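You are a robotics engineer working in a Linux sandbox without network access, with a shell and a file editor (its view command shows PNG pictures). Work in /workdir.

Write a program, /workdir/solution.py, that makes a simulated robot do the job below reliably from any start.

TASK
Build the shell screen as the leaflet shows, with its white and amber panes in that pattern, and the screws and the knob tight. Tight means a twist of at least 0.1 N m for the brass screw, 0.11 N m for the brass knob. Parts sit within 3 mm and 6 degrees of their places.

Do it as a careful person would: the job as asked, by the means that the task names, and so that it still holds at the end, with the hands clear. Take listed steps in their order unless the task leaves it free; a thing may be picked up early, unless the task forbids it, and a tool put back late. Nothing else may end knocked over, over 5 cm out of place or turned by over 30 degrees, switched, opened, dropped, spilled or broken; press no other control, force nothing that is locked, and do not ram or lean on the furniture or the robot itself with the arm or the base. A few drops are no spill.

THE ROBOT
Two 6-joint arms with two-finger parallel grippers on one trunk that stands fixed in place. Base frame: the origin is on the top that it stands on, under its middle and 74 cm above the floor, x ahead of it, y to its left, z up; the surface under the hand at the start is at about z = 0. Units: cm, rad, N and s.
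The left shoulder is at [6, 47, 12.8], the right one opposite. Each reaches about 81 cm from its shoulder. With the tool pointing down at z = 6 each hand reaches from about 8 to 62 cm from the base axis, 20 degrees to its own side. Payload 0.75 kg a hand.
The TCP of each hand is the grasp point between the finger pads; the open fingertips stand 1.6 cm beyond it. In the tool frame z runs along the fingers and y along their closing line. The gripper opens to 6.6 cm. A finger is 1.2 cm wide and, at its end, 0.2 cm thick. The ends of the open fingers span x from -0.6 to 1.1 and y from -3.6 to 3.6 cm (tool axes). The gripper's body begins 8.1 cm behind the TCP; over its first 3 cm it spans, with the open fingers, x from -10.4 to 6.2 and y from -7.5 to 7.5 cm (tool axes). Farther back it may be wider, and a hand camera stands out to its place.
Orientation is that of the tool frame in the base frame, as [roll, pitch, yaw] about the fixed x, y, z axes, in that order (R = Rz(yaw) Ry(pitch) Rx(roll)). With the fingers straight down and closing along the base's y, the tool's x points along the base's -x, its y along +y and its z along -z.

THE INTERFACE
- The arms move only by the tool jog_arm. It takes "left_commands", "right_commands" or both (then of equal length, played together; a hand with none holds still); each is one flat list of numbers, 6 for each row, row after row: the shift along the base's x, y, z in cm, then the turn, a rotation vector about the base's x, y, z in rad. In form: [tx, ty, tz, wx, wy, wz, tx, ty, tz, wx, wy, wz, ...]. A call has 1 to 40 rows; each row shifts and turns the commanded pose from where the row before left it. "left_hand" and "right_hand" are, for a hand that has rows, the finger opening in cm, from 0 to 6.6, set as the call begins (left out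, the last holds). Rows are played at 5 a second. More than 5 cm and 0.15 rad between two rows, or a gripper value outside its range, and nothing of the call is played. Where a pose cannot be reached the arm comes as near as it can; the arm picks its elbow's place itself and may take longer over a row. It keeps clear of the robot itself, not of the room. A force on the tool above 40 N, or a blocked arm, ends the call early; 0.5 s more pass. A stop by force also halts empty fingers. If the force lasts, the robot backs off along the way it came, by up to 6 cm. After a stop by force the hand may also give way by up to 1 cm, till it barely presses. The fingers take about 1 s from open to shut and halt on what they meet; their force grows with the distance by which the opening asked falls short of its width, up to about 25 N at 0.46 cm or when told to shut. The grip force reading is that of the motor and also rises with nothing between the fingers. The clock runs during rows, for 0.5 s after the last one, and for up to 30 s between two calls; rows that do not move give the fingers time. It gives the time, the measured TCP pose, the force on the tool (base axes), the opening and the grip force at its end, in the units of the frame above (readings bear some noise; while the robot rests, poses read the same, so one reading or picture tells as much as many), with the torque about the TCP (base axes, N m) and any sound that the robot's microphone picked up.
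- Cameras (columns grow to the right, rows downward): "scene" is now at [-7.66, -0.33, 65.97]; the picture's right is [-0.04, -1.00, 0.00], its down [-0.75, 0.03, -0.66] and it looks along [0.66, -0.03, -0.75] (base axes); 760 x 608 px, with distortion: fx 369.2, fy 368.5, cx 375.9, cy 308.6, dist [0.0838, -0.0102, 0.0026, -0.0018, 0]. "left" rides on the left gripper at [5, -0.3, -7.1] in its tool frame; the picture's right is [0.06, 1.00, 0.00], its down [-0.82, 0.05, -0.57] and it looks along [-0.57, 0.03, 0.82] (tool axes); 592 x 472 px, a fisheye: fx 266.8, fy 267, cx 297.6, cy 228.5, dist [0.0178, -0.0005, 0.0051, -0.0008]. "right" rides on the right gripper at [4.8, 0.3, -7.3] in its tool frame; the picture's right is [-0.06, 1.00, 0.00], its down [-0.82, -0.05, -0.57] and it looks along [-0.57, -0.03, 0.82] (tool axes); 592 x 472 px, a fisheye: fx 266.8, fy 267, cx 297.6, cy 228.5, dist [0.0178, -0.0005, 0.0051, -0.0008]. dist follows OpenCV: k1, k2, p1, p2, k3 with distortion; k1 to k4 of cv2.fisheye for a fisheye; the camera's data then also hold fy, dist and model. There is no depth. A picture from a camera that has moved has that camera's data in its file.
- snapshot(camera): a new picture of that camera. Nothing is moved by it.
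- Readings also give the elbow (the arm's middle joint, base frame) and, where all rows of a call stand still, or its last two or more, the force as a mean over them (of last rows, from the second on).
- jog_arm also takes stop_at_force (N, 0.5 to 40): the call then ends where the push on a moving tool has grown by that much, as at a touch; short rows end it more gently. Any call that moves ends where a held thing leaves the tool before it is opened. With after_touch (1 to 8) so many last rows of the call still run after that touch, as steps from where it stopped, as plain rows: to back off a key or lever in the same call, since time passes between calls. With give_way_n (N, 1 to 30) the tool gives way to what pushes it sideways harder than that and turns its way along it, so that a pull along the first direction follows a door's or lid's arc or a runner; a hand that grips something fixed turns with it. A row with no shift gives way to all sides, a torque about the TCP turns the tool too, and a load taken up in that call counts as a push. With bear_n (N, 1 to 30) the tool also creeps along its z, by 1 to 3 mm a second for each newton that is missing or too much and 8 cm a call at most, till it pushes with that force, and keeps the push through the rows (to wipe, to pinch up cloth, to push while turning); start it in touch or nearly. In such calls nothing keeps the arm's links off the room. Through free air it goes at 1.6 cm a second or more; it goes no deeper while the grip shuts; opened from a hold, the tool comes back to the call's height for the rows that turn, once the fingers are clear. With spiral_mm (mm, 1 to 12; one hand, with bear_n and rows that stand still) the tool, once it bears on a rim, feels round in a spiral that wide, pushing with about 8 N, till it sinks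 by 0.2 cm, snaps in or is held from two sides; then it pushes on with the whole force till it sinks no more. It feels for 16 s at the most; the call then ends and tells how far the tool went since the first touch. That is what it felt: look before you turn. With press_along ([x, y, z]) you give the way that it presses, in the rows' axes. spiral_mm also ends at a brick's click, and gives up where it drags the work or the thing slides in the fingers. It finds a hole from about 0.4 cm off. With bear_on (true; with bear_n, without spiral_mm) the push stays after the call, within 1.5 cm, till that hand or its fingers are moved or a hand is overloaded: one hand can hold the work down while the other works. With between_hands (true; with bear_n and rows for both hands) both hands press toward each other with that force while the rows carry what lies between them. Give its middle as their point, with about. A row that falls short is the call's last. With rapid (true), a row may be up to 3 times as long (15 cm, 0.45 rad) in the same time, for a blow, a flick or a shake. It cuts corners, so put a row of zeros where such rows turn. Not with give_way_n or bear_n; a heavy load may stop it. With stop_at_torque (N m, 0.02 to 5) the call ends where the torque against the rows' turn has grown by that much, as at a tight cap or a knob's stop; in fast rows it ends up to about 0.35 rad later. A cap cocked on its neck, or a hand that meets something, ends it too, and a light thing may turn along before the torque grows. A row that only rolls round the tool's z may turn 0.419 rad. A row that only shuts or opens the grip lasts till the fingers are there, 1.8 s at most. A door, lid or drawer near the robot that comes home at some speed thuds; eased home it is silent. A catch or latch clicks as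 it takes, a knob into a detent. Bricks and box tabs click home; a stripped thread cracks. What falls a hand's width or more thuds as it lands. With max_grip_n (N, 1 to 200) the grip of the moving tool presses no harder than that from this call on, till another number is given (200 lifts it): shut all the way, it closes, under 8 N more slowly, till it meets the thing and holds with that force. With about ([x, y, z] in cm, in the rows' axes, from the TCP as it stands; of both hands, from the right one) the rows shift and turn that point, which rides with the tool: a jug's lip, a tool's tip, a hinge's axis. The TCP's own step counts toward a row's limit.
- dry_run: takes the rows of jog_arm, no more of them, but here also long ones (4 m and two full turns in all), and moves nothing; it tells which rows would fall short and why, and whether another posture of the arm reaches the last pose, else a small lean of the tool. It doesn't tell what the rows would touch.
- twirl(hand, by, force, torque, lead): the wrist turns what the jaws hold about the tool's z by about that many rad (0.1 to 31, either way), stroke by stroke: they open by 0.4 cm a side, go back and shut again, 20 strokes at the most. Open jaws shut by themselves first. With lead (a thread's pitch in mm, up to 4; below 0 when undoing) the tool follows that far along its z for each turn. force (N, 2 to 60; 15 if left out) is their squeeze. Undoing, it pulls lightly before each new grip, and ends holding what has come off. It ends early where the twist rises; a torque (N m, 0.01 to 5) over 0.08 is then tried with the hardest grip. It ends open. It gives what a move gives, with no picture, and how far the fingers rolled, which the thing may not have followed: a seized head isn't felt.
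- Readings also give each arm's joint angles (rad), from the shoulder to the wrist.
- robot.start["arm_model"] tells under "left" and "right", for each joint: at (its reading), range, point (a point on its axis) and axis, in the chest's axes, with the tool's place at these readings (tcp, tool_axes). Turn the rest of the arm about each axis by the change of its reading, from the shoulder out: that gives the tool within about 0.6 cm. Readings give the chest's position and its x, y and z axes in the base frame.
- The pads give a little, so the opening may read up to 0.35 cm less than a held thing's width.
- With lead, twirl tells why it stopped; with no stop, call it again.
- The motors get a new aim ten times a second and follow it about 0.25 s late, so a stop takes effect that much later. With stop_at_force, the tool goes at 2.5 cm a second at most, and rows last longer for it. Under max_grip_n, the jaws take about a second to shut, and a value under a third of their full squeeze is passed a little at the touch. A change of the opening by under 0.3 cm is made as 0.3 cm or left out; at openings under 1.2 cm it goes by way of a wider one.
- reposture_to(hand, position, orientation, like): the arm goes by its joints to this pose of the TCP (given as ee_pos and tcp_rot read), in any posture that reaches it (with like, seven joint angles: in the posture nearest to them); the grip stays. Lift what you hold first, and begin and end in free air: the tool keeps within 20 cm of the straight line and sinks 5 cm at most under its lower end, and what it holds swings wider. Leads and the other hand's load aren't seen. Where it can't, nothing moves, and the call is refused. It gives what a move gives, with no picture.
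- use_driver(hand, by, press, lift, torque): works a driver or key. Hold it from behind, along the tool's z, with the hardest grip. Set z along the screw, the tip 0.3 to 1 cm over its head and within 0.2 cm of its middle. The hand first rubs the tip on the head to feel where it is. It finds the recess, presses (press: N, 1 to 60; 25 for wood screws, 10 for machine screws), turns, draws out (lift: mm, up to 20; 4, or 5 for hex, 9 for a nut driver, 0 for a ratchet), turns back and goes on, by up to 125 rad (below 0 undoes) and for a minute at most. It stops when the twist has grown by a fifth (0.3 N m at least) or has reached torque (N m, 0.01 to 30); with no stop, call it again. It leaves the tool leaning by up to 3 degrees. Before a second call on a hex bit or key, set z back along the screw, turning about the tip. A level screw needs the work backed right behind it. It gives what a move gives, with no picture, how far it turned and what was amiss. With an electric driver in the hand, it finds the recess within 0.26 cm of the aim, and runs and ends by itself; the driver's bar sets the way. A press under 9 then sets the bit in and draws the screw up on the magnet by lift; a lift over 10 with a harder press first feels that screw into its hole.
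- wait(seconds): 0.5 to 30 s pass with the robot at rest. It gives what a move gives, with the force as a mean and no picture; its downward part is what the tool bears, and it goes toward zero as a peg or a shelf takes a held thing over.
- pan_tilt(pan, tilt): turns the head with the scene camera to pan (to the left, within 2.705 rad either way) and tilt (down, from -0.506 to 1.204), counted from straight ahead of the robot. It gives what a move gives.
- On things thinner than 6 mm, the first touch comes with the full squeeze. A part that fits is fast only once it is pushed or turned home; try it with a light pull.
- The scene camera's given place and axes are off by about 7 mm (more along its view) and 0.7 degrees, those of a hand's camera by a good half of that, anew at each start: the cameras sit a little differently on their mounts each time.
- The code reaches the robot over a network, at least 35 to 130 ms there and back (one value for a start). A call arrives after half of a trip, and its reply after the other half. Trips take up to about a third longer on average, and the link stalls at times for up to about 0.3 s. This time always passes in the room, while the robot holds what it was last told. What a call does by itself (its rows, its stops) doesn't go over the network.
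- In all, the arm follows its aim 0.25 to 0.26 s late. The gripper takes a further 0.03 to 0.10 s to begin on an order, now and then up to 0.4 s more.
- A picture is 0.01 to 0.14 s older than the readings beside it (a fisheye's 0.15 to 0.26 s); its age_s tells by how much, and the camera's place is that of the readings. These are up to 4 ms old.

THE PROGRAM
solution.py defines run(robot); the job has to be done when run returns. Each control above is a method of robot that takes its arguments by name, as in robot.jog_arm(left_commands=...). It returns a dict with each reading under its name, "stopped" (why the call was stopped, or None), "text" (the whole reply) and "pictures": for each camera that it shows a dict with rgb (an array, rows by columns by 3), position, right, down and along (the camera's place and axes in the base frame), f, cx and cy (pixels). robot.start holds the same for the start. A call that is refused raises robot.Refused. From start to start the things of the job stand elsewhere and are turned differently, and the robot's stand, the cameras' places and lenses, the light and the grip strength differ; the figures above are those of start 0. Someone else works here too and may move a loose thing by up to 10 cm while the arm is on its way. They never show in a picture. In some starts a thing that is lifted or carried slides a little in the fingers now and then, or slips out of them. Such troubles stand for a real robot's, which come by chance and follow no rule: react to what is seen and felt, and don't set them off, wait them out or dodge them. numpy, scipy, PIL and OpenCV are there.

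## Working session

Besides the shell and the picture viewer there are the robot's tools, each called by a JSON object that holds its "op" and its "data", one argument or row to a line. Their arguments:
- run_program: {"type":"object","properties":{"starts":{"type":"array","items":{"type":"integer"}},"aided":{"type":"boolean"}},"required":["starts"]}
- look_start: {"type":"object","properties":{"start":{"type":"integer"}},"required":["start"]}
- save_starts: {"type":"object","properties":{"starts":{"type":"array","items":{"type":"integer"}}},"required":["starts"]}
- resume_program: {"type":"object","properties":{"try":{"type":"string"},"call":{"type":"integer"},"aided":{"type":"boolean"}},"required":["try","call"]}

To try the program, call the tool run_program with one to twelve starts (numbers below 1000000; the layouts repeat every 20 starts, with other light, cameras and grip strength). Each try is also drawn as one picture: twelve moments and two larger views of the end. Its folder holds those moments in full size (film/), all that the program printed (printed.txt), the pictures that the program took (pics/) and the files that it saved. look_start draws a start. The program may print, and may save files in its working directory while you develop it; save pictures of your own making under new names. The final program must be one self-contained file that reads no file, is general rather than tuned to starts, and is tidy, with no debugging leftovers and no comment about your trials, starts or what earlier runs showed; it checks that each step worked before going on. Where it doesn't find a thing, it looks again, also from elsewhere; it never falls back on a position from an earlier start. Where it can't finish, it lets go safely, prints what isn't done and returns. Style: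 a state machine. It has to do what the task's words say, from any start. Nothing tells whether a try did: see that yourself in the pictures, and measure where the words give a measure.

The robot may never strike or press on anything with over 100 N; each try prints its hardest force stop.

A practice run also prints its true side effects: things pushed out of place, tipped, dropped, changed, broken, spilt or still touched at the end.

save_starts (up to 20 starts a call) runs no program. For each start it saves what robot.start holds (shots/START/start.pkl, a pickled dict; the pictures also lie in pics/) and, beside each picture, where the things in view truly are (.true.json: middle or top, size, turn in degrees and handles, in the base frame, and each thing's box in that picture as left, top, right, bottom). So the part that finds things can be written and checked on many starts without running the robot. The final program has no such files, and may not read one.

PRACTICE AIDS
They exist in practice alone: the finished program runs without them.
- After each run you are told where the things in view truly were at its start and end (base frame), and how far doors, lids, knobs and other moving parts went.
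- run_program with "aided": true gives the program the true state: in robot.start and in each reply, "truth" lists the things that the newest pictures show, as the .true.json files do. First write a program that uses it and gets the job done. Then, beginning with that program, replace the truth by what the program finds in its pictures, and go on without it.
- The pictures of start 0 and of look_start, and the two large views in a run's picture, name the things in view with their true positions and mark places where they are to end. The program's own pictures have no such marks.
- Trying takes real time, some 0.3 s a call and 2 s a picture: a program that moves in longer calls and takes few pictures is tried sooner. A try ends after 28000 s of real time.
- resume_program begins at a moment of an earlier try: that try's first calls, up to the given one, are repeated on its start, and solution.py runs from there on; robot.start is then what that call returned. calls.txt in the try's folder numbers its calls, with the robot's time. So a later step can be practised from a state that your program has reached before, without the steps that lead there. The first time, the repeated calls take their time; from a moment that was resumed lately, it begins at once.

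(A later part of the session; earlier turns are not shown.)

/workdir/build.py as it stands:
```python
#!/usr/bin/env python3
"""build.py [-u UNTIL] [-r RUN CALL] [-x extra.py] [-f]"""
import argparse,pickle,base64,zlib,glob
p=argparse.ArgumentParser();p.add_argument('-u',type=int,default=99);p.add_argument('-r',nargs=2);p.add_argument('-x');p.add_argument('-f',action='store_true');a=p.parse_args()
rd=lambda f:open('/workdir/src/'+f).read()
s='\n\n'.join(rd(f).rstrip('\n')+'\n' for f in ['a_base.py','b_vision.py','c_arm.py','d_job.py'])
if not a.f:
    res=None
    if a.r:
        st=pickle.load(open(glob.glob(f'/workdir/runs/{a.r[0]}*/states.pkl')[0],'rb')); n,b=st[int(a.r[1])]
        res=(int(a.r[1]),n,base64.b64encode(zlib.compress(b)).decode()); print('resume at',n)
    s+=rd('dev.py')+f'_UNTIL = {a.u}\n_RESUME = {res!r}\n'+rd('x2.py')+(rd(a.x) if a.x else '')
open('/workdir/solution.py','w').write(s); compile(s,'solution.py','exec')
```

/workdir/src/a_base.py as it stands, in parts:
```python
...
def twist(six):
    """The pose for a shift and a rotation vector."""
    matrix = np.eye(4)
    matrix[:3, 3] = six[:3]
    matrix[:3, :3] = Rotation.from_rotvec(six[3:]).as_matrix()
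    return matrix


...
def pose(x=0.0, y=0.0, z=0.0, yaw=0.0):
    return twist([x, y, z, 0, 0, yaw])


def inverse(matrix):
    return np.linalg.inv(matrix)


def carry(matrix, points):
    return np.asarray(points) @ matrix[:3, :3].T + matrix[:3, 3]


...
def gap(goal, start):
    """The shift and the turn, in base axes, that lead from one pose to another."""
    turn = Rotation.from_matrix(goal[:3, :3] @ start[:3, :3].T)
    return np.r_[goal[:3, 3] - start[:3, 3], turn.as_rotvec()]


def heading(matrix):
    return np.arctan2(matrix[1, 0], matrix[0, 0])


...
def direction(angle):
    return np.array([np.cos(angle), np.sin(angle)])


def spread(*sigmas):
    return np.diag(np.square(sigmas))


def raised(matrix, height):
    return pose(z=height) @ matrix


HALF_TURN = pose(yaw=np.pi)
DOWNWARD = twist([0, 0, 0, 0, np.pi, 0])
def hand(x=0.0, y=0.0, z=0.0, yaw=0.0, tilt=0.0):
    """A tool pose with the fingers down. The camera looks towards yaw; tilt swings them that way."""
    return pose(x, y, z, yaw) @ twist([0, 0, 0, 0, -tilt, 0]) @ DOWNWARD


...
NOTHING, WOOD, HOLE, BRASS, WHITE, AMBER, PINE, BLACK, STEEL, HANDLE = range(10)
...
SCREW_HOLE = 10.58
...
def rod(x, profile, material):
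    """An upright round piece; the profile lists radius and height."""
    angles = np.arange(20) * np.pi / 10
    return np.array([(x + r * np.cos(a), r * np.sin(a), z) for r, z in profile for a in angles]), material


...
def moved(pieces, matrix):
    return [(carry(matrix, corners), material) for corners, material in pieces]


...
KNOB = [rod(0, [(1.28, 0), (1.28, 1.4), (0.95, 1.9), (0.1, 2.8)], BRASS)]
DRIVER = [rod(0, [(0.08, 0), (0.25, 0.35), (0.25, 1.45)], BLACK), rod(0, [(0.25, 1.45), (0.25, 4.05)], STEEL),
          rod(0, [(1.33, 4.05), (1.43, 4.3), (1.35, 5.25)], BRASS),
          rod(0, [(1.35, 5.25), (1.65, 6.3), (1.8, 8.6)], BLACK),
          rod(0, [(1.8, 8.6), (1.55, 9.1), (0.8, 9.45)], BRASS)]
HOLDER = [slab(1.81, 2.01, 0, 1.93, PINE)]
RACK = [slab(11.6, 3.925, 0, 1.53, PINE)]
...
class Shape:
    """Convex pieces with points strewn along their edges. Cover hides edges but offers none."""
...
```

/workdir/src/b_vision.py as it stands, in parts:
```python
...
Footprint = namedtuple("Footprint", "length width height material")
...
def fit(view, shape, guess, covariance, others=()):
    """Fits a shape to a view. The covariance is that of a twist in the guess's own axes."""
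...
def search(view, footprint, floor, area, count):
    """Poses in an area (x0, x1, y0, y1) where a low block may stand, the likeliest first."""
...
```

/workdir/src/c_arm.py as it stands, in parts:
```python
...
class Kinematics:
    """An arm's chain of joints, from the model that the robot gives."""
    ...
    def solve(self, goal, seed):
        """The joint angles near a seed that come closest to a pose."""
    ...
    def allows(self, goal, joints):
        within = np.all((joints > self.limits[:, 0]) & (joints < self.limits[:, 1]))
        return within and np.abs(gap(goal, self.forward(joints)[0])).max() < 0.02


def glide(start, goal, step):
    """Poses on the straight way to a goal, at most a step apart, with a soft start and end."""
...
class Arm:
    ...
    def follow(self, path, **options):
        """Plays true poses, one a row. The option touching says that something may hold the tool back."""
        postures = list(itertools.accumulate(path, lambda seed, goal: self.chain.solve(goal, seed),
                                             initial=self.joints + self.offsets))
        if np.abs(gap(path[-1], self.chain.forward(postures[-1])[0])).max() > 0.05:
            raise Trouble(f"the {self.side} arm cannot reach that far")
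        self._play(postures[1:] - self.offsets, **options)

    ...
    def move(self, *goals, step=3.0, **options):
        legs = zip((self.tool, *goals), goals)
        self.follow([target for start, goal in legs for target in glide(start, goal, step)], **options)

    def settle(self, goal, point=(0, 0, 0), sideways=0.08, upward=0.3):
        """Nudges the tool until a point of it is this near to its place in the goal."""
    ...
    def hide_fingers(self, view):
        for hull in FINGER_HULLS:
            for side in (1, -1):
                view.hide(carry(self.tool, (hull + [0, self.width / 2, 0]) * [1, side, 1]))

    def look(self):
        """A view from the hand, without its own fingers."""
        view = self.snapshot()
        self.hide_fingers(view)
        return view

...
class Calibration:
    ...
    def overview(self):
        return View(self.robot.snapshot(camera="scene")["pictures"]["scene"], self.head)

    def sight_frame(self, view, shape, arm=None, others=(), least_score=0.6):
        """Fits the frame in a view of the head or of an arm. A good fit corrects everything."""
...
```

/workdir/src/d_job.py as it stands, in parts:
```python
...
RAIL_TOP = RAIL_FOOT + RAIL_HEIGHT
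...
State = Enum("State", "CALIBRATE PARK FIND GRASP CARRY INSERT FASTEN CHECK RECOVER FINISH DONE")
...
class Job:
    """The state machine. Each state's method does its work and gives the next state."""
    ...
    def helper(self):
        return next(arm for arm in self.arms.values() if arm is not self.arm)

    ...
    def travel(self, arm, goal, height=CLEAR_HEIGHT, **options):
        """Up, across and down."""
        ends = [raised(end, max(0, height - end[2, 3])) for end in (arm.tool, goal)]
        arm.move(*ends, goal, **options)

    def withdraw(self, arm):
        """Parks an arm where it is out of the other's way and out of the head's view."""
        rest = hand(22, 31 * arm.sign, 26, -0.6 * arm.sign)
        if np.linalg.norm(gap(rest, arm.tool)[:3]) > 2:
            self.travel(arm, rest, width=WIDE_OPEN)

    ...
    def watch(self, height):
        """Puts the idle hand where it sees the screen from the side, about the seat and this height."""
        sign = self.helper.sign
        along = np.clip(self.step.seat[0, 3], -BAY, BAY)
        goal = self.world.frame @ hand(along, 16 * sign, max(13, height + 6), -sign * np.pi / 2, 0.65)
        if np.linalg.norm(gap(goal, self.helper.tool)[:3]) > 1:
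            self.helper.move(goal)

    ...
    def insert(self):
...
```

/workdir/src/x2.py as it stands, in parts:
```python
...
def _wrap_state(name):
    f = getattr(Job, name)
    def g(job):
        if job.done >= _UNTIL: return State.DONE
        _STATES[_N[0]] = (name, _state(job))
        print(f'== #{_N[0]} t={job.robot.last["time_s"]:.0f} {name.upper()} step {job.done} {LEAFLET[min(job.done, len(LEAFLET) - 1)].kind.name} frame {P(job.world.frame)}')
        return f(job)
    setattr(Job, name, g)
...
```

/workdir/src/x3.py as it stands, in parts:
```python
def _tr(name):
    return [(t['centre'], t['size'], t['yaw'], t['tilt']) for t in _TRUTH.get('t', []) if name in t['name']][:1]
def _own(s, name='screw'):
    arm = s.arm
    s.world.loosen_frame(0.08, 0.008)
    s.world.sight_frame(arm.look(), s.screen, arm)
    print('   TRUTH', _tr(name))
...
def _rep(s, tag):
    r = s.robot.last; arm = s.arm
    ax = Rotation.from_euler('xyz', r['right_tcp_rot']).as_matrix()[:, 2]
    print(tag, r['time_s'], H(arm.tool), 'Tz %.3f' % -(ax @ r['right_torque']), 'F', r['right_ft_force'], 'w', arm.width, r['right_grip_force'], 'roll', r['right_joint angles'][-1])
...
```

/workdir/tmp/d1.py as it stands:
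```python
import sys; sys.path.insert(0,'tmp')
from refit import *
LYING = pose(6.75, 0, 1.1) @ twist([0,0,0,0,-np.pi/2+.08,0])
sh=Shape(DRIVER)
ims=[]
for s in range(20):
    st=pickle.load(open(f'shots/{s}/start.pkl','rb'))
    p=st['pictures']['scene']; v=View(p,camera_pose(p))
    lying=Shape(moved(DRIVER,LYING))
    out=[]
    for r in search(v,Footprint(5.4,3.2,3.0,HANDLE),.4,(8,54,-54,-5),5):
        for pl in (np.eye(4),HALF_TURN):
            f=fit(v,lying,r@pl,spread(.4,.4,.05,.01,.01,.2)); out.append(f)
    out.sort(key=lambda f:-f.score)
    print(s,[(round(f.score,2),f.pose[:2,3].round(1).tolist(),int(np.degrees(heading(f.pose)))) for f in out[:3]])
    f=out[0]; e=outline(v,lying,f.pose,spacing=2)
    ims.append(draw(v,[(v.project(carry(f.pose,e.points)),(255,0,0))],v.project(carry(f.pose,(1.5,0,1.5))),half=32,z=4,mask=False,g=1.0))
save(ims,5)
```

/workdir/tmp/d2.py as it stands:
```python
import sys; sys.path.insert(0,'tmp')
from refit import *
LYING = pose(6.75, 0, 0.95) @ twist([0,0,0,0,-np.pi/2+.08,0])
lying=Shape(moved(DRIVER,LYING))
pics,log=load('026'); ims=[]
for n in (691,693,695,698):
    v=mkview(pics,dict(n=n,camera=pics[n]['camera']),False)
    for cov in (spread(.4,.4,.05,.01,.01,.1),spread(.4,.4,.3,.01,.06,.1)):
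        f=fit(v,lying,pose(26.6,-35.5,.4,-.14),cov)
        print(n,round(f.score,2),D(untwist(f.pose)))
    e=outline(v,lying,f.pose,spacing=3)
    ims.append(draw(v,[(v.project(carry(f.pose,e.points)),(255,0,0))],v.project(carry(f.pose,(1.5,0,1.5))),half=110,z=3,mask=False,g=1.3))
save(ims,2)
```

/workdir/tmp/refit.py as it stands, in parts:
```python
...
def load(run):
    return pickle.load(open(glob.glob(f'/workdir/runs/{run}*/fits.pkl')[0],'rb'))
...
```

View /workdir/tmp/a.png

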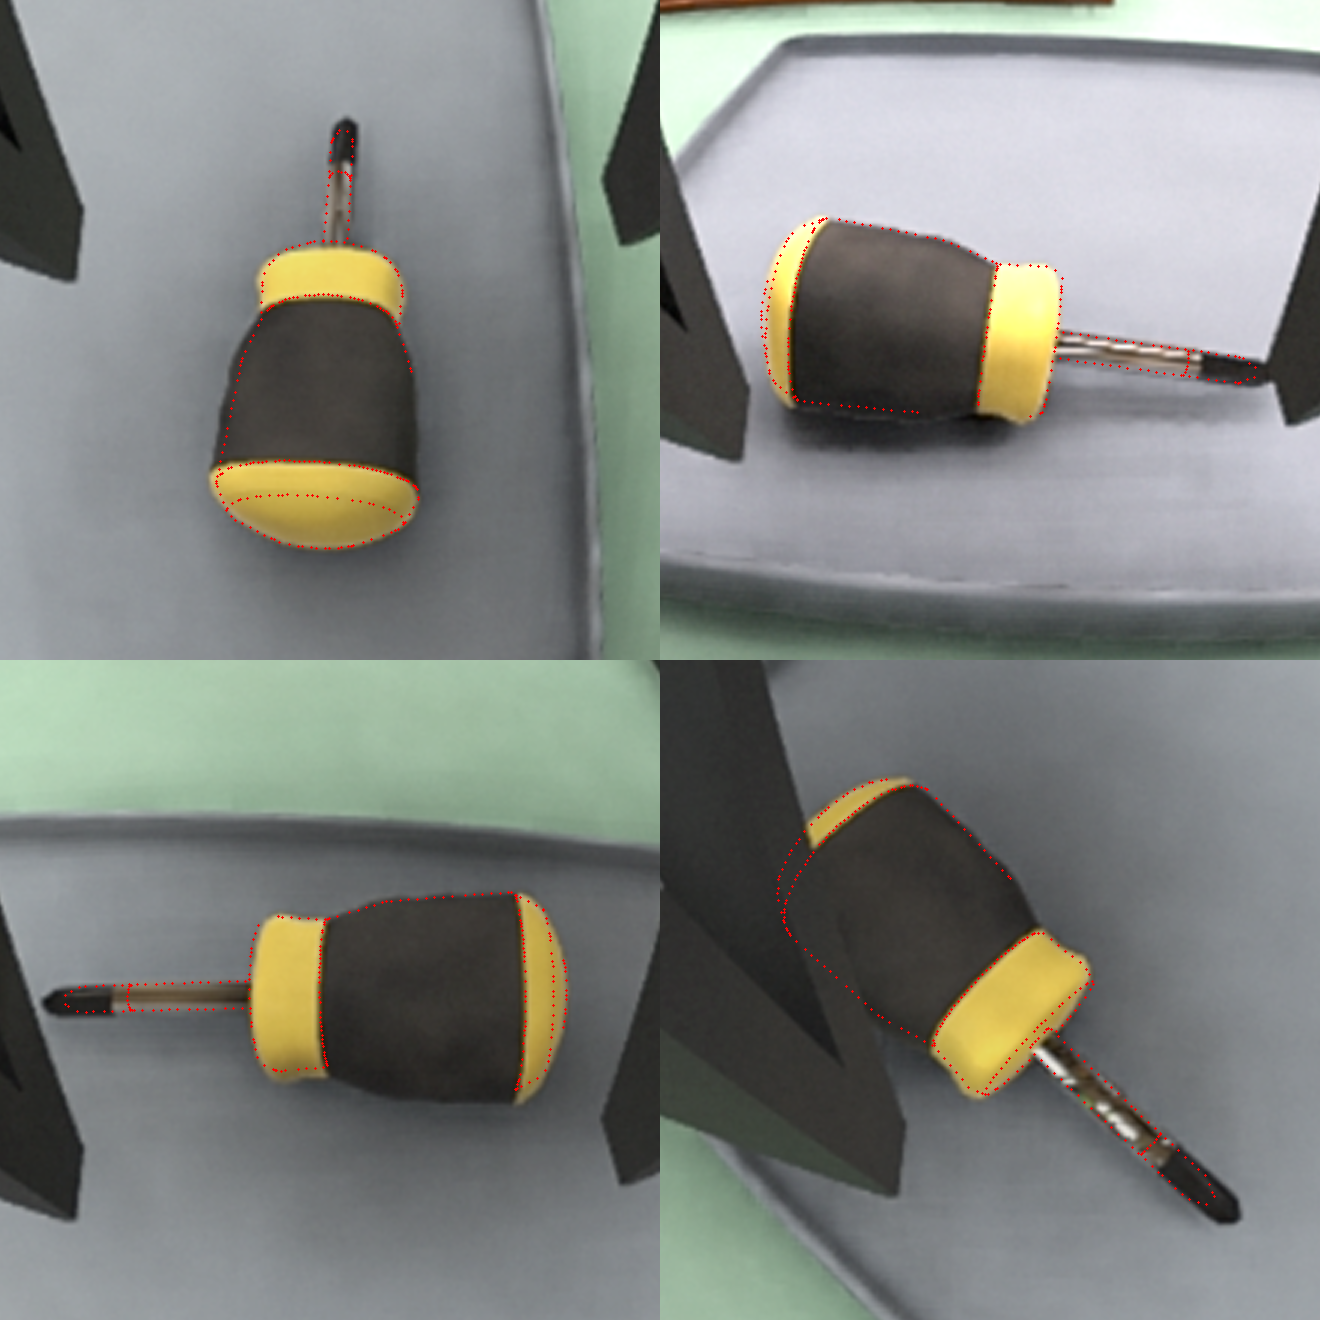

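```bash
cd /workdir && python3 - <<'E'
s=open('src/a_base.py').read()
a=s.index('DRIVER = ['); b=s.index('HOLDER =')
s=s[:a]+'''DRIVER = [rod(0, [(0.06, 0), (0.23, 0.3), (0.23, 1.45)], BLACK), rod(0, [(0.21, 1.45), (0.21, 4.3)], STEEL),
          rod(0, [(1.3, 4.3), (1.42, 4.55), (1.36, 5.4)], BRASS),
          rod(0, [(1.36, 5.4), (1.68, 6.43), (1.8, 8.67)], BLACK),
          rod(0, [(1.8, 8.67), (1.5, 9.15), (0.7, 9.5)], BRASS)]
'''+s[b:]
open('src/a_base.py','w').write(s)
E
sed -i 's/pose(6.75, 0, 0.95) @ twist(\[0,0,0,0,-np.pi\/2+.08,0\])/pose(6.9, 0, 1.0) @ twist([0,0,0,0,-np.pi\/2+.085,0])/' tmp/d2.py tmp/d1.py; python3 tmp/d2.py
cat > tmp/d3.py <<'E'
import sys; sys.path.insert(0,'tmp')
from refit import *
st=pickle.load(open('shots/0/start.pkl','rb'))
ch=Kinematics(st['arm_model']['right'],st['chest position'])
for (x,y) in ((16,-22),(22,-26),(26,-28),(28,-36)):
  ahead=np.arctan2(y+47,x-6)
  for rel in (90,110,130,-90,-120):
    yaw=ahead+np.radians(rel); q=ch.rest; out=[]
    for g in glide(hand(x,y,8,ahead),hand(x,y,8,yaw),1): q=ch.solve(g,q)
    for tilt in np.arange(0,1.45,.1):
        g=hand(x,y,8,yaw,tilt); q=ch.solve(g,q)
        if abs(tilt-.7)<.01 or tilt>1.35: out.append((q.round(2).tolist(),bool(ch.allows(g,q))))
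    print(x,y,rel,int(np.degrees(yaw)),out)
E
python3 tmp/d3.py
```

```text
691 0.75 [26.56 -35.36 0.37|-0.1 0.5 -8.7]
691 0.77 [26.56 -35.36 0.32|-0.1 0.8 -8.6]
693 0.74 [26.68 -35.31 0.48|0.0 0.2 -10.2]
693 0.72 [26.66 -35.33 0.52|0.0 0.5 -9.5]
695 0.83 [26.58 -35.60 0.39|-0.0 0.5 -7.8]
695 0.81 [26.55 -35.60 0.39|0.0 1.1 -8.1]
698 0.62 [26.44 -35.47 0.38|0.0 0.4 -10.0]
698 0.63 [26.43 -35.47 0.36|0.0 0.6 -9.9]
16 -22 90 158 [([0.74, 0.03, 2.24, 0.65, 1.29, -2.34], True), ([0.56, 0.44, 2.17, 0.93, 1.72, -2.72], True)]
16 -22 110 178 [([0.82, 0.13, 2.1, 0.51, 1.43, -2.5], True), ([0.69, 0.54, 1.96, 0.75, 1.88, -2.72], True)]
16 -22 130 198 [([0.92, 0.22, 1.98, 0.37, 1.55, 3.62], False), ([0.83, 0.62, 1.79, 0.57, 2.04, 3.51], False)]
16 -22 -90 -21 [([1.64, 0.03, 2.24, -0.65, 1.29, 2.34], True), ([1.82, 0.44, 2.17, -0.93, 1.72, 2.72], True)]
16 -22 -120 -51 [([1.51, 0.18, 2.04, -0.44, 1.5, 2.58], True), ([1.62, 0.58, 1.87, -0.66, 1.96, 2.73], True)]
22 -26 90 142 [([0.47, 0.02, 2.26, 0.65, 1.29, -2.35], True), ([0.28, 0.44, 2.19, 0.92, 1.71, -2.73], True)]
22 -26 110 162 [([0.55, 0.12, 2.12, 0.51, 1.43, -2.51], True), ([0.41, 0.53, 1.98, 0.74, 1.88, -2.73], True)]
22 -26 130 182 [([0.64, 0.2, 2.0, 0.37, 1.55, 3.61], False), ([0.55, 0.61, 1.81, 0.56, 2.03, 3.5], False)]
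22 -26 -90 -37 [([1.37, 0.02, 2.26, -0.65, 1.29, 2.34], True), ([1.56, 0.44, 2.19, -0.92, 1.72, 2.73], True)]
22 -26 -120 -67 [([1.25, 0.16, 2.06, -0.44, 1.49, 2.59], True), ([1.36, 0.57, 1.89, -0.65, 1.95, 2.74], True)]
26 -28 90 133 [([0.32, 0.05, 2.22, 0.65, 1.29, -2.33], True), ([0.14, 0.45, 2.15, 0.95, 1.72, -2.71], True)]
26 -28 110 153 [([0.4, 0.15, 2.07, 0.52, 1.44, -2.49], True), ([0.27, 0.55, 1.94, 0.76, 1.89, -2.7], True)]
26 -28 130 173 [([0.49, 0.23, 1.95, 0.37, 1.56, -2.66], True), ([0.4, 0.63, 1.76, 0.58, 2.05, -2.76], True)]
26 -28 -90 -46 [([1.2, 0.05, 2.22, -0.65, 1.29, 2.33], True), ([1.38, 0.45, 2.15, -0.95, 1.72, 2.7], True)]
26 -28 -120 -76 [([1.08, 0.19, 2.01, -0.44, 1.5, 2.57], True), ([1.19, 0.6, 1.84, -0.67, 1.97, 2.72], True)]
28 -36 90 116 [([-0.02, -0.03, 2.31, 0.64, 1.29, -2.37], True), ([-0.21, 0.41, 2.24, 0.89, 1.71, -2.76], True)]
28 -36 110 136 [([0.07, 0.07, 2.18, 0.5, 1.42, -2.53], True), ([-0.07, 0.5, 2.05, 0.71, 1.86, -2.76], True)]
28 -36 130 156 [([0.17, 0.15, 2.07, 0.36, 1.53, -2.69], True), ([0.08, 0.58, 1.89, 0.53, 2.0, -2.81], True)]
28 -36 -90 -63 [([0.95, -0.03, 2.31, -0.63, 1.29, 2.37], True), ([1.14, 0.41, 2.24, -0.89, 1.71, 2.76], True)]
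28 -36 -120 -93 [([0.81, 0.12, 2.12, -0.43, 1.48, 2.61], True), ([0.92, 0.54, 1.96, -0.62, 1.93, 2.78], True)]
```

```bash
cd /workdir && cat src/x4.py > src/x3.py && cat >> src/x3.py <<'E'
LYING = pose(6.9, 0, 1.0) @ twist([0,0,0,0,-np.pi/2+.09,0])
def _held(s, view, held, cov, tag):
    f = fit(view, Shape(DRIVER), s.arm.tool @ held, cov)
    h = inverse(s.arm.tool) @ f.pose
    print(tag, 'score %.2f' % f.score, 'tip', h[:3, 3], 'axis', h[:3, 2], 'at7.4', carry(h, (0, 0, 7.4)), _tr('driver'))
    return h
def _fasten(s):
    arm = s.arm
    _own(s)
    arm.move(raised(arm.tool, 5))
    s.withdraw(arm)
    for x in (49, 50, 51, 52):
        g = hand(*(arm.shoulder + x * direction(1.0)), 25.5, 1.0)
        r = s.robot.dry_run(right_commands=gap(g, arm.aim).tolist())
        print(x, arm.chain.solve(g, arm.joints), [l for l in r['text'].split('\n') if not l.startswith(('left', 'right_'))][:4])
    lying = Shape(moved(DRIVER, LYING))
    v = s.world.overview()
    fits = [fit(v, lying, r @ pl, spread(.4,.4,.05,.01,.01,.2)) for r in search(v, Footprint(5.4,3.2,3.0,HANDLE), .4, (8,54,-54,-5), 3) for pl in (np.eye(4), HALF_TURN)]
    part = max(fits, key=lambda f: f.score).pose
    grip = hand(-0.5 + 0.3, 0, 1.85, np.pi - 1e-3)
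    s.travel(arm, raised(part @ grip, 6), width=6.6)
    for up in (3.5, 0.8):
        part = fit(arm.look(), lying, part, spread(.3,.3,.15,.01,.01,.08)).pose
        part = pose(*part[:3, 3], heading(part))
        arm.move(raised(part @ grip, up), step=1)
    arm.move(part @ grip, step=.6); arm.settle(part @ grip, sideways=.1, upward=.15)
    held = inverse(arm.tool) @ part @ LYING
    arm.grip(0); _rep(s, 'GRIP')
    arm.move(raised(arm.tool, 5), step=1)
    held = _held(s, arm.look(), held, spread(.2,.2,.2,.05,.05,.001), 'LIFTED')
    G = carry(held, (0, 0, 7.4)); G[1] = 0
    off = np.arctan2(-held[0, 2], -held[2, 2])
    print('G', G, 'off', off)
    yaw = np.radians(146); spot = np.array([24, -26, .4])
    def stand(tilt, z):
        h = hand(0, 0, 0, yaw, tilt)
        return pose(*(spot + [0, 0, 7.4 + z] - h[:3, :3] @ G)) @ h
    arm.move(raised(arm.tool, 6), stand(off, 5))
    s.helper.move(hand(20, -2, 28, -1.4, .5))
    held = _held(s, arm.look(), held, spread(.2,.2,.2,.05,.05,.001), 'TILTED')
    arm.move(stand(off, .6), step=1); _rep(s, 'over'); arm.look()
    arm.grip(0, max_grip_n=12); _rep(s, 'light')
    arm.move(stand(off, -.5), step=.4, touching=True); _rep(s, 'on'); arm.look(); print(_tr('driver'))
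    for a, b in ((off, off * .5), (off * .5, 0)):
        arm.follow([stand(t, -.5) for t in np.linspace(a, b, 14)], touching=True); _rep(s, 'pivot'); arm.look(); print(_tr('driver'), carry(arm.tool, G))
    arm.grip(0, max_grip_n=200); _rep(s, 'firm')
    arm.move(raised(arm.tool, 3), step=1)
    held = pose(G[0], 0, G[2] + 7.4) @ DOWNWARD
    held = _held(s, arm.look(), held, spread(.3,.1,.3,.02,.06,.001), 'UP')
    s.withdraw(s.helper)
    s.watch(RAIL_TOP)
    for yaw in (0, 1.57, 3.14):
        g = s.world.frame @ hand(-SCREW_HOLE, 0, 27.3, yaw)
        s.travel(arm, g, height=28) if yaw == 0 else arm.move(g)
        v = s.helper.look()
        s.world.sight_frame(v, s.screen, s.helper)
        arm.hide_fingers(v)
        _held(s, v, held, spread(.3,.3,.3,.06,.06,.001), 'SIDE %.1f' % yaw)
        v = arm.look()
        s.world.sight_frame(v, s.screen, arm, [(Shape(DRIVER), arm.tool @ held)])
        _held(s, v, held, spread(.3,.3,.3,.06,.06,.001), 'OWN')
    return State.DONE
Job.fasten = _fasten
_wrap_state('fasten')
E
./build.py -r 024 598 -x x3.py
```

```text
resume at fasten
```

{"op": "resume_program", "data": {
  "try": "024_start0",
  "call": 687,
  "aided": true
}}

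```text
start 0: the program ran to its end; ended at 1406 s after 45 calls; force stops 0; side effects: screen driver is still touched; picture: runs/027_start0/film.png
truly, at the start (base frame, cm): screen frame middle [34.3, 2.7, 8.4], turned -4.0 degrees; white pane middle [24.2, 33.4, 3.4], turned -100.0 degrees; amber pane middle [36.1, 31.3, 3.4], turned -100.0 degrees; white pane middle [28.2, 32.7, 3.4], turned -100.0 degrees; amber pane middle [40.0, 30.6, 3.4], turned -100.0 degrees; white pane middle [32.1, 32.0, 3.4], turned -100.0 degrees; amber pane middle [43.9, 29.9, 3.4], turned -100.0 degrees; grooved post middle [26.2, 21.9, 8.3], turned -100.0 degrees; grooved post middle [38.0, 19.8, 8.3], turned -100.0 degrees; cross bar middle [35.1, -28.7, 1.2], turned -94.0 degrees; cross bar middle [30.3, -28.1, 1.2], turned -103.0 degrees; cross bar middle [25.6, -27.4, 1.2], turned -96.0 degrees; top rail middle [34.0, -21.7, 1.9], turned -8.0 degrees; brass screw middle [41.7, -35.8, 1.4], turned -98.0 degrees; brass screw middle [41.3, -39.3, 1.4], turned -98.0 degrees; brass knob middle [42.0, -29.6, 1.8], turned -98.0 degrees
truly, at the end (base frame, cm): screen frame middle [23.6, -3.0, 8.4], turned -8.0 degrees; white pane middle [17.0, -2.1, 6.0], turned -8.0 degrees; amber pane middle [23.6, -3.0, 6.0], turned -8.0 degrees; white pane middle [30.3, -3.9, 6.0], turned -9.0 degrees; amber pane middle [17.0, -2.1, 13.6], turned -8.0 degrees; white pane middle [23.6, -3.0, 13.6], turned -8.0 degrees; amber pane middle [30.2, -3.9, 13.6], turned -9.0 degrees; grooved post middle [20.3, -2.5, 8.9], turned -8.0 degrees; grooved post middle [26.9, -3.5, 8.9], turned -8.0 degrees; cross bar middle [30.3, -4.0, 9.8], turned 171.0 degrees; cross bar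 middle [17.0, -2.1, 9.8], turned 172.0 degrees; cross bar middle [23.6, -3.0, 9.8], turned 172.0 degrees; top rail middle [23.6, -3.0, 17.6], turned -8.0 degrees; brass screw middle [13.2, -1.5, 17.2], turned 157.0 degrees; stubby screwdriver middle [14.6, -1.7, 26.0], turned -4.0 degrees; pane rack middle [32.5, 27.5, 1.2], turned -99.0 degrees
-0.34 0.22 0.03|-0.0 -0.6 -0.0] F [1.6, 13.3, 6.2] w 3.25 
   #725 fit 34 score 0.86 at (23.70,-2.85,-0.02|-0.1,0.0,-8.2) moved [-0.07 -0.10 -0.02|-0.1 0.1 -0.0] sd [0.01 0.02 0.02|0.1 0.1 0.1]
   #725 fit DRIVER score 0.23 at (13.11,-1.08,20.60|1.3,-1.1,-8.2) moved [0.04 -0.03 0.13|0.3 0.6 -0.0] sd [0.17 0.29 0.08|3.0 1.7 0.1]
SIDE 0.0 score 0.23 tip [-0.08 -0.01  6.72] axis [ 0.01 -0.02 -1.  ] at7.4 [-0.02 -0.19 -0.67] []
   #726 fit 34 score 0.68 at (23.61,-2.79,-0.05|-0.1,0.1,-8.1) moved [-0.15 0.01 -0.04|-0.0 0.2 0.1] sd [0.03 0.02 0.03|0.1 0.1 0.1]
   #726 fit DRIVER score 0.29 at (13.34,-0.76,20.54|2.8,-3.7,-8.3) moved [0.14 0.33 0.09|1.7 -1.8 -0.0] sd [0.07 0.11 0.03|0.8 0.7 0.1]
OWN score 0.29 tip [-0.18  0.34  6.75] axis [ 0.05 -0.05 -1.  ] at7.4 [ 0.2  -0.   -0.63] []
   #727 right -> (13.29,-1.27,27.29|-0.0,0.1,81.8) err [0.04 -0.02 0.02|0.8 -0.2 -0.2] F [2.2, 10.9, 6.4] w 3.25 
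   #728 fit 34 score 0.86 at (23.77,-2.83,-0.01|-0.1,-0.0,-8.2) moved [0.00 -0.01 -0.00|-0.0 0.0 0.0] sd [0.01 0.01 0.01|0.1 0.1 0.1]
   #728 fit DRIVER score 0.28 at (13.34,-0.99,20.41|1.1,3.5,81.7) moved [0.18 0.02 -0.05|0.1 5.3 -0.0] sd [0.26 0.13 0.06|1.3 2.1 0.1]
SIDE 1.6 score 0.28 tip [-0.22  0.04  6.9 ] axis [-0.07 -0.02 -1.  ] at7.4 [-0.77 -0.11 -0.48] []
   #729 fit 34 score 0.67 at (23.67,-3.02,-0.07|-0.3,-0.0,-8.1) moved [-0.06 -0.21 -0.05|-0.2 -0.0 0.0] sd [0.02 0.01 0.03|0.0 0.1 0.1]
   #729 fit DRIVER score 0.27 at (13.31,-1.11,20.56|1.6,-3.7,81.5) moved [0.08 0.11 0.10|0.7 -1.5 -0.0] sd [0.07 0.10 0.02|0.8 0.6 0.1]
OWN score 0.27 tip [-0.12  0.12  6.75] axis [ 0.05 -0.03 -1.  ] at7.4 [ 0.22 -0.11 -0.64] []
   #730 right -> (13.25,-1.32,27.27|0.0,0.0,171.8) err [-0.11 -0.03 0.15|0.2 -0.1 0.0] F [-0.3, 6.2, 3.4] w 3.25 
   #731 fit 34 score 0.87 at (23.74,-2.84,-0.02|-0.1,-0.0,-8.2) moved [-0.00 0.00 -0.00|-0.0 0.0 0.0] sd [0.01 0.01 0.01|0.1 0.1 0.1]
   #731 fit DRIVER score 0.29 at (13.06,-1.37,20.72|-0.3,-1.4,171.7) moved [0.04 0.04 0.15|-1.2 -0.3 0.0] sd [0.15 0.28 0.08|2.9 1.4 0.1]
SIDE 3.1 score 0.29 tip [-0.08  0.05  6.7 ] axis [ 0.02  0.   -1.  ] at7.4 [ 0.11  0.08 -0.7 ] []
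   #732 fit 34 score 0.81 at (23.90,-2.83,0.01|-0.0,-0.2,-8.2) moved [0.16 0.03 0.03|0.1 -0.2 -0.1] sd [0.04 0.01 0.03|0.0 0.1 0.1]
   #732 fit DRIVER score 0.35 at (12.85,-1.99,20.66|3.7,-3.4,171.7) moved [0.17 0.55 0.08|2.8 -2.1 -0.0] sd [0.06 0.08 0.03|0.7 0.6 0.1]
OWN score 0.35 tip [-0.22  0.56  6.76] axis [ 0.06 -0.07 -1.  ] at7.4 [ 0.2   0.07 -0.61] []
calls 732 real 90
```

```bash
cd /workdir; head -70 runs/027_start0/printed.txt | cut -c1-330; ls runs/027_start0/pics | tr '\n' ' '
```

```text
== #687 t=1312 FASTEN step 12 screw frame (23.80,-2.75,0.00|0.0,0.0,-8.3)
   #688 fit 34 score 0.78 at (23.79,-2.85,-0.01|-0.2,-0.1,-8.1) moved [0.01 -0.10 -0.01|-0.2 -0.1 0.2] sd [0.01 0.01 0.02|0.1 0.1 0.1]
   TRUTH [([13.2, -1.5, 17.2], [1.1, 1.1, 2.0], 157.0, 0)]
   #689 right -> (13.39,-1.59,24.37|-0.1,0.1,-68.7) err [-0.13 0.00 0.03|0.1 0.0 0.1] F [-0.9, -8.6, -6.2] w 2.18 
   #690 right -> (22.00,-31.00,26.00|0.0,-0.0,34.4) err [0.16 0.02 0.08|0.3 -0.5 -0.3] F [1.6, 1.4, 0.5] w 6.59 
49 [ 1.    0.55  0.67  0.    1.92 -0.  ] ['every row is in reach']
50 [ 1.    0.63  0.53  0.    1.98 -0.  ] ['every row is in reach']
51 [ 1.    0.8   0.21  0.    2.13 -0.  ] ['every row is in reach']
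52 [ 1.    0.83  0.17  0.    2.14 -0.  ] ['right hand would fall short: row 1 (row 1: the arm is stretched; short by 0.7 cm and 0.017 rad; no clear posture reaches the last pose from here; it does with the tool turned by [0.506, 0.105, 0.0] rad about the base axes)']
   #696 right -> (26.19,-35.58,8.26|-0.0,-0.2,170.9) err [0.23 -0.07 0.35|0.1 -0.8 -0.2] F [-0.9, -1.5, -1.0] w 6.59 
   #697 fit 5 score 0.74 at (26.60,-35.43,0.40|-0.1,0.2,-9.5) moved [0.19 0.21 0.00|-0.1 -0.0 -0.5] sd [0.02 0.02 0.03|0.6 0.3 0.2]
   #698 right -> (26.40,-35.40,5.75|0.0,-0.0,170.4) err [0.06 0.13 0.09|0.1 -0.3 0.0] F [-3.5, -1.6, -0.3] w 6.59 
   #699 fit 5 score 0.68 at (26.58,-35.43,0.43|-0.1,0.3,-9.6) moved [-0.02 -0.00 0.02|-0.1 0.3 -0.0] sd [0.02 0.02 0.02|0.6 0.3 0.1]
   #700 right -> (26.38,-35.40,3.08|0.0,-0.0,170.4) err [0.15 0.22 0.07|0.1 -0.4 0.4] F [0.1, 1.7, 1.5] w 6.59 
   #701 right -> (26.38,-35.40,2.28|0.0,-0.0,170.4) err [0.24 0.05 -0.06|0.2 -0.2 0.0] F [2.9, 2.7, 2.0] w 6.59 
   #702 right -> (26.38,-35.40,2.28|0.0,-0.0,170.4) err [0.14 0.02 -0.07|-0.0 -0.2 -0.1] F [2.3, -0.2, -0.4] w 6.59 
   #703 right -> (26.38,-35.40,2.28|0.0,-0.0,170.4) err [0.02 -0.05 -0.06|-0.0 0.1 0.3] F [0.8, 1.5, -2.4] w 6.59 
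GRIP 1342.0 (26.32,-35.45,2.24|0.2,-0.4,170.6) Tz 0.012 F [-2.0, -0.2, 0.1] w 3.25 24.7 roll -2.452
   #705 right -> (26.32,-35.45,7.24|0.2,-0.4,170.6) err [-0.15 -0.11 -0.05|-0.5 0.5 -0.2] F [-1.8, -0.6, -2.8] w 3.25 
   #706 fit DRIVER score 0.49 at (33.10,-36.79,6.20|-4.6,-83.2,-5.5) moved [-0.09 0.02 0.13|-0.2 0.8 -0.0] sd [0.04 0.01 0.01|0.1 0.2 0.1]
LIFTED score 0.49 tip [ 6.94 -0.04  0.86] axis [-0.99 -0.01 -0.1 ] at7.4 [-0.42 -0.09  0.09] [([28.4, -36.1, 7.0], [9.5, 3.6, 3.3], -8.0, 1)]
G [-0.42  0.    0.09] off 1.4674111826602225
   #707 right -> (24.11,-26.08,12.39|-0.0,-84.1,146.0) err [-0.07 -0.15 -0.30|-0.1 0.0 0.4] F [-3.2, -0.7, -1.5] w 3.25 
   #708 left -> (20.00,-2.00,28.00|-0.0,-28.6,-80.2) err [-0.05 0.13 -0.17|0.3 -0.1 0.2] F [-0.1, 1.4, -2.4] w 6.57 
   #709 fit DRIVER score 0.44 at (23.99,-26.12,5.06|1.7,0.4,-33.5) moved [-0.00 0.17 -0.04|2.2 0.6 0.0] sd [0.03 0.01 0.01|0.2 0.2 0.1]
TILTED score 0.44 tip [ 6.98 -0.21  0.87] axis [-0.99  0.03 -0.11] at7.4 [-0.37  0.02  0.03] []
   #710 right -> (24.11,-26.08,7.99|-0.0,-84.1,146.0) err [-0.06 -0.10 -0.22|-0.1 -0.3 0.2] F [4.5, 1.3, -2.0] w 3.25 
over 1358.7 (24.05,-26.18,7.77|-1.3,-83.7,147.4) Tz 0.010 F [4.5, 1.3, -2.0] w 3.25 25.1 roll -2.714
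light 1361.0 (24.05,-26.17,7.78|-1.1,-83.8,147.3) Tz 0.010 F [0.7, 0.4, -1.4] w 3.25 12.6 roll -2.714
   #713 right -> (24.11,-26.08,6.89|-0.0,-84.1,146.0) err [0.03 0.17 0.74|0.9 0.2 -0.4] F [-1.1, -1.8, 17.4] w 3.28 T
on 1363.1 (24.15,-25.91,7.63|-6.5,-84.7,152.1) Tz -0.108 F [-1.1, -1.8, 17.4] w 3.28 12.8 roll -2.728
[]
   #715 right -> (24.31,-26.21,7.09|0.0,-42.0,146.0) err [-0.12 0.29 0.47|0.7 0.3 -0.3] F [-0.9, 0.7, 5.8] w 3.28 T
pivot 1367.4 (24.19,-25.92,7.56|-0.6,-42.7,146.1) Tz -0.002 F [-0.9, 0.7, 5.8] w 3.28 13.0 roll -2.414
[([24.4, -26.3, 5.2], [9.5, 3.6, 3.3], -18.0, 80)] [ 23.92 -25.79   7.73]
   #717 right -> (24.35,-26.24,7.39|0.0,-0.0,146.0) err [-0.02 0.20 0.18|0.8 0.1 0.2] F [2.1, 2.9, -0.3] w 3.25 T
pivot 1371.8 (24.33,-26.04,7.58|-0.6,-0.5,146.2) Tz 0.017 F [2.1, 2.9, -0.3] w 3.25 12.5 roll -1.702
[([25.6, -27.0, 6.0], [9.5, 3.6, 3.3], -29.0, 45)] [ 24.07 -25.94   7.46]
firm 1374.0 (24.29,-26.08,7.59|-0.4,-0.5,145.8) Tz 0.023 F [-1.1, -0.8, -2.5] w 3.23 24.6 roll -1.695
   #720 right -> (24.29,-26.08,10.59|-0.4,-0.5,145.8) err [-0.03 0.06 -0.03|0.1 0.0 0.2] F [-0.5, 0.0, -3.8] w 3.23 
   #721 fit DRIVER score 0.26 at (24.29,-26.07,3.70|0.5,-1.7,146.0) moved [-0.38 0.02 0.64|1.0 -1.1 -0.0] sd [0.07 0.06 0.03|0.5 0.7 0.1]
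UP score 0.26 tip [-0.04  0.02  6.85] axis [ 0.02 -0.02 -1.  ] at7.4 [ 0.1  -0.12 -0.54] [([25.6, -27.0, 9.0], [9.5, 3.6, 3.3], -29.0, 45)]
   #722 left -> (22.00,31.00,26.00|0.0,-0.0,-34.4) err [0.07 -0.16 0.07|-0.2 -0.1 -0.2] F [2.3, -3.0, 5.3] w 6.57 
   #723 left -> (19.37,14.05,23.82|0.0,-37.3,-98.1) err [0.04 0.04 0.06|0.2 -0.8 0.0] F [-0.8, -2.5, 0.0] w 6.57 
   #724 right -> (13.30,-1.24,27.30|-0.0,-0.0,-8.1) err [-0.34 0.22 0.03|-0.0 -0.6 -0.0] F [1.6, 13.3, 6.2] w 3.25 
   #725 fit 34 score 0.86 at (23.70,-2.85,-0.02|-0.1,0.0,-8.2) moved [-0.07 -0.10 -0.02|-0.1 0.1 -0.0] sd [0.01 0.02 0.02|0.1 0.1 0.1]
   #725 fit DRIVER score 0.23 at (13.11,-1.08,20.60|1.3,-1.1,-8.2) moved [0.04 -0.03 0.13|0.3 0.6 -0.0] sd [0.17 0.29 0.08|3.0 1.7 0.1]
SIDE 0.0 score 0.23 tip [-0.08 -0.01  6.72] axis [ 0.01 -0.02 -1.  ] at7.4 [-0.02 -0.19 -0.67] []
   #726 fit 34 score 0.68 at (23.61,-2.79,-0.05|-0.1,0.1,-8.1) moved [-0.15 0.01 -0.04|-0.0 0.2 0.1] sd [0.03 0.02 0.03|0.1 0.1 0.1]
   #726 fit DRIVER score 0.29 at (13.34,-0.76,20.54|2.8,-3.7,-8.3) moved [0.14 0.33 0.09|1.7 -1.8 -0.0] sd [0.07 0.11 0.03|0.8 0.7 0.1]
OWN score 0.29 tip [-0.18  0.34  6.75] axis [ 0.05 -0.05 -1.  ] at7.4 [ 0.2  -0.   -0.63] []
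   #727 right -> (13.29,-1.27,27.29|-0.0,0.1,81.8) err [0.04 -0.02 0.02|0.8 -0.2 -0.2] F [2.2, 10.9, 6.4] w 3.25 
   #728 fit 34 score 0.86 at (23.77,-2.83,-0.01|-0.1,-0.0,-8.2) moved [0.00 -0.01 -0.00|-0.0 0.0 0.0] sd [0.01 0.01 0.01|0.1 0.1 0.1]
   #728 fit DRIVER score 0.28 at (13.34,-0.99,20.41|1.1,3.5,81.7) moved [0.18 0.02 -0.05|0.1 5.3 -0.0] sd [0.26 0.13 0.06|1.3 2.1 0.1]
SIDE 1.6 score 0.28 tip [-0.22  0.04  6.9 ] axis [-0.07 -0.02 -1.  ] at7.4 [-0.77 -0.11 -0.48] []
   #729 fit 34 score 0.67 at (23.67,-3.02,-0.07|-0.3,-0.0,-8.1) moved [-0.06 -0.21 -0.05|-0.2 -0.0 0.0] sd [0.02 0.01 0.03|0.0 0.1 0.1]
   #729 fit DRIVER score 0.27 at (13.31,-1.11,20.56|1.6,-3.7,81.5) moved [0.08 0.11 0.10|0.7 -1.5 -0.0] sd [0.07 0.10 0.02|0.8 0.6 0.1]
OWN score 0.27 tip [-0.12  0.12  6.75] axis [ 0.05 -0.03 -1.  ] at7.4 [ 0.22 -0.11 -0.64] []
   #730 right -> (13.25,-1.32,27.27|0.0,0.0,171.8) err [-0.11 -0.03 0.15|0.2 -0.1 0.0] F [-0.3, 6.2, 3.4] w 3.25 
   #731 fit 34 score 0.87 at (23.74,-2.84,-0.02|-0.1,-0.0,-8.2) moved [-0.00 0.00 -0.00|-0.0 0.0 0.0] sd [0.01 0.01 0.01|0.1 0.1 0.1]
   #731 fit DRIVER score 0.29 at (13.06,-1.37,20.72|-0.3,-1.4,171.7) moved [0.04 0.04 0.15|-1.2 -0.3 0.0] sd [0.15 0.28 0.08|2.9 1.4 0.1]
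SIDE 3.1 score 0.29 tip [-0.08  0.05  6.7 ] axis [ 0.02  0.   -1.  ] at7.4 [ 0.11  0.08 -0.7 ] []
   #732 fit 34 score 0.81 at (23.90,-2.83,0.01|-0.0,-0.2,-8.2) moved [0.16 0.03 0.03|0.1 -0.2 -0.1] sd [0.04 0.01 0.03|0.0 0.1 0.1]
   #732 fit DRIVER score 0.35 at (12.85,-1.99,20.66|3.7,-3.4,171.7) moved [0.17 0.55 0.08|2.8 -2.1 -0.0] sd [0.06 0.08 0.03|0.7 0.6 0.1]
OWN score 0.35 tip [-0.22  0.56  6.76] axis [ 0.06 -0.07 -1.  ] at7.4 [ 0.2   0.07 -0.61] []
calls 732 real 90
757_right.json 757_right.png 764_scene.json 764_scene.png 766_right.json 766_right.png 768_right.json 768_right.png 775_right.json 775_right.png 778_right.json 778_right.png 780_right.json 780_right.png 783_right.json 783_right.png 785_right.json 785_right.png 787_right.json 787_right.png 790_right.json 790_right.png 795_left.json 795_left.png 796_right.json 796_right.png 798_left.json 798_left.png 799_right.json 799_right.png 801_left.json 801_left.png 802_right.json 802_right.png 
```

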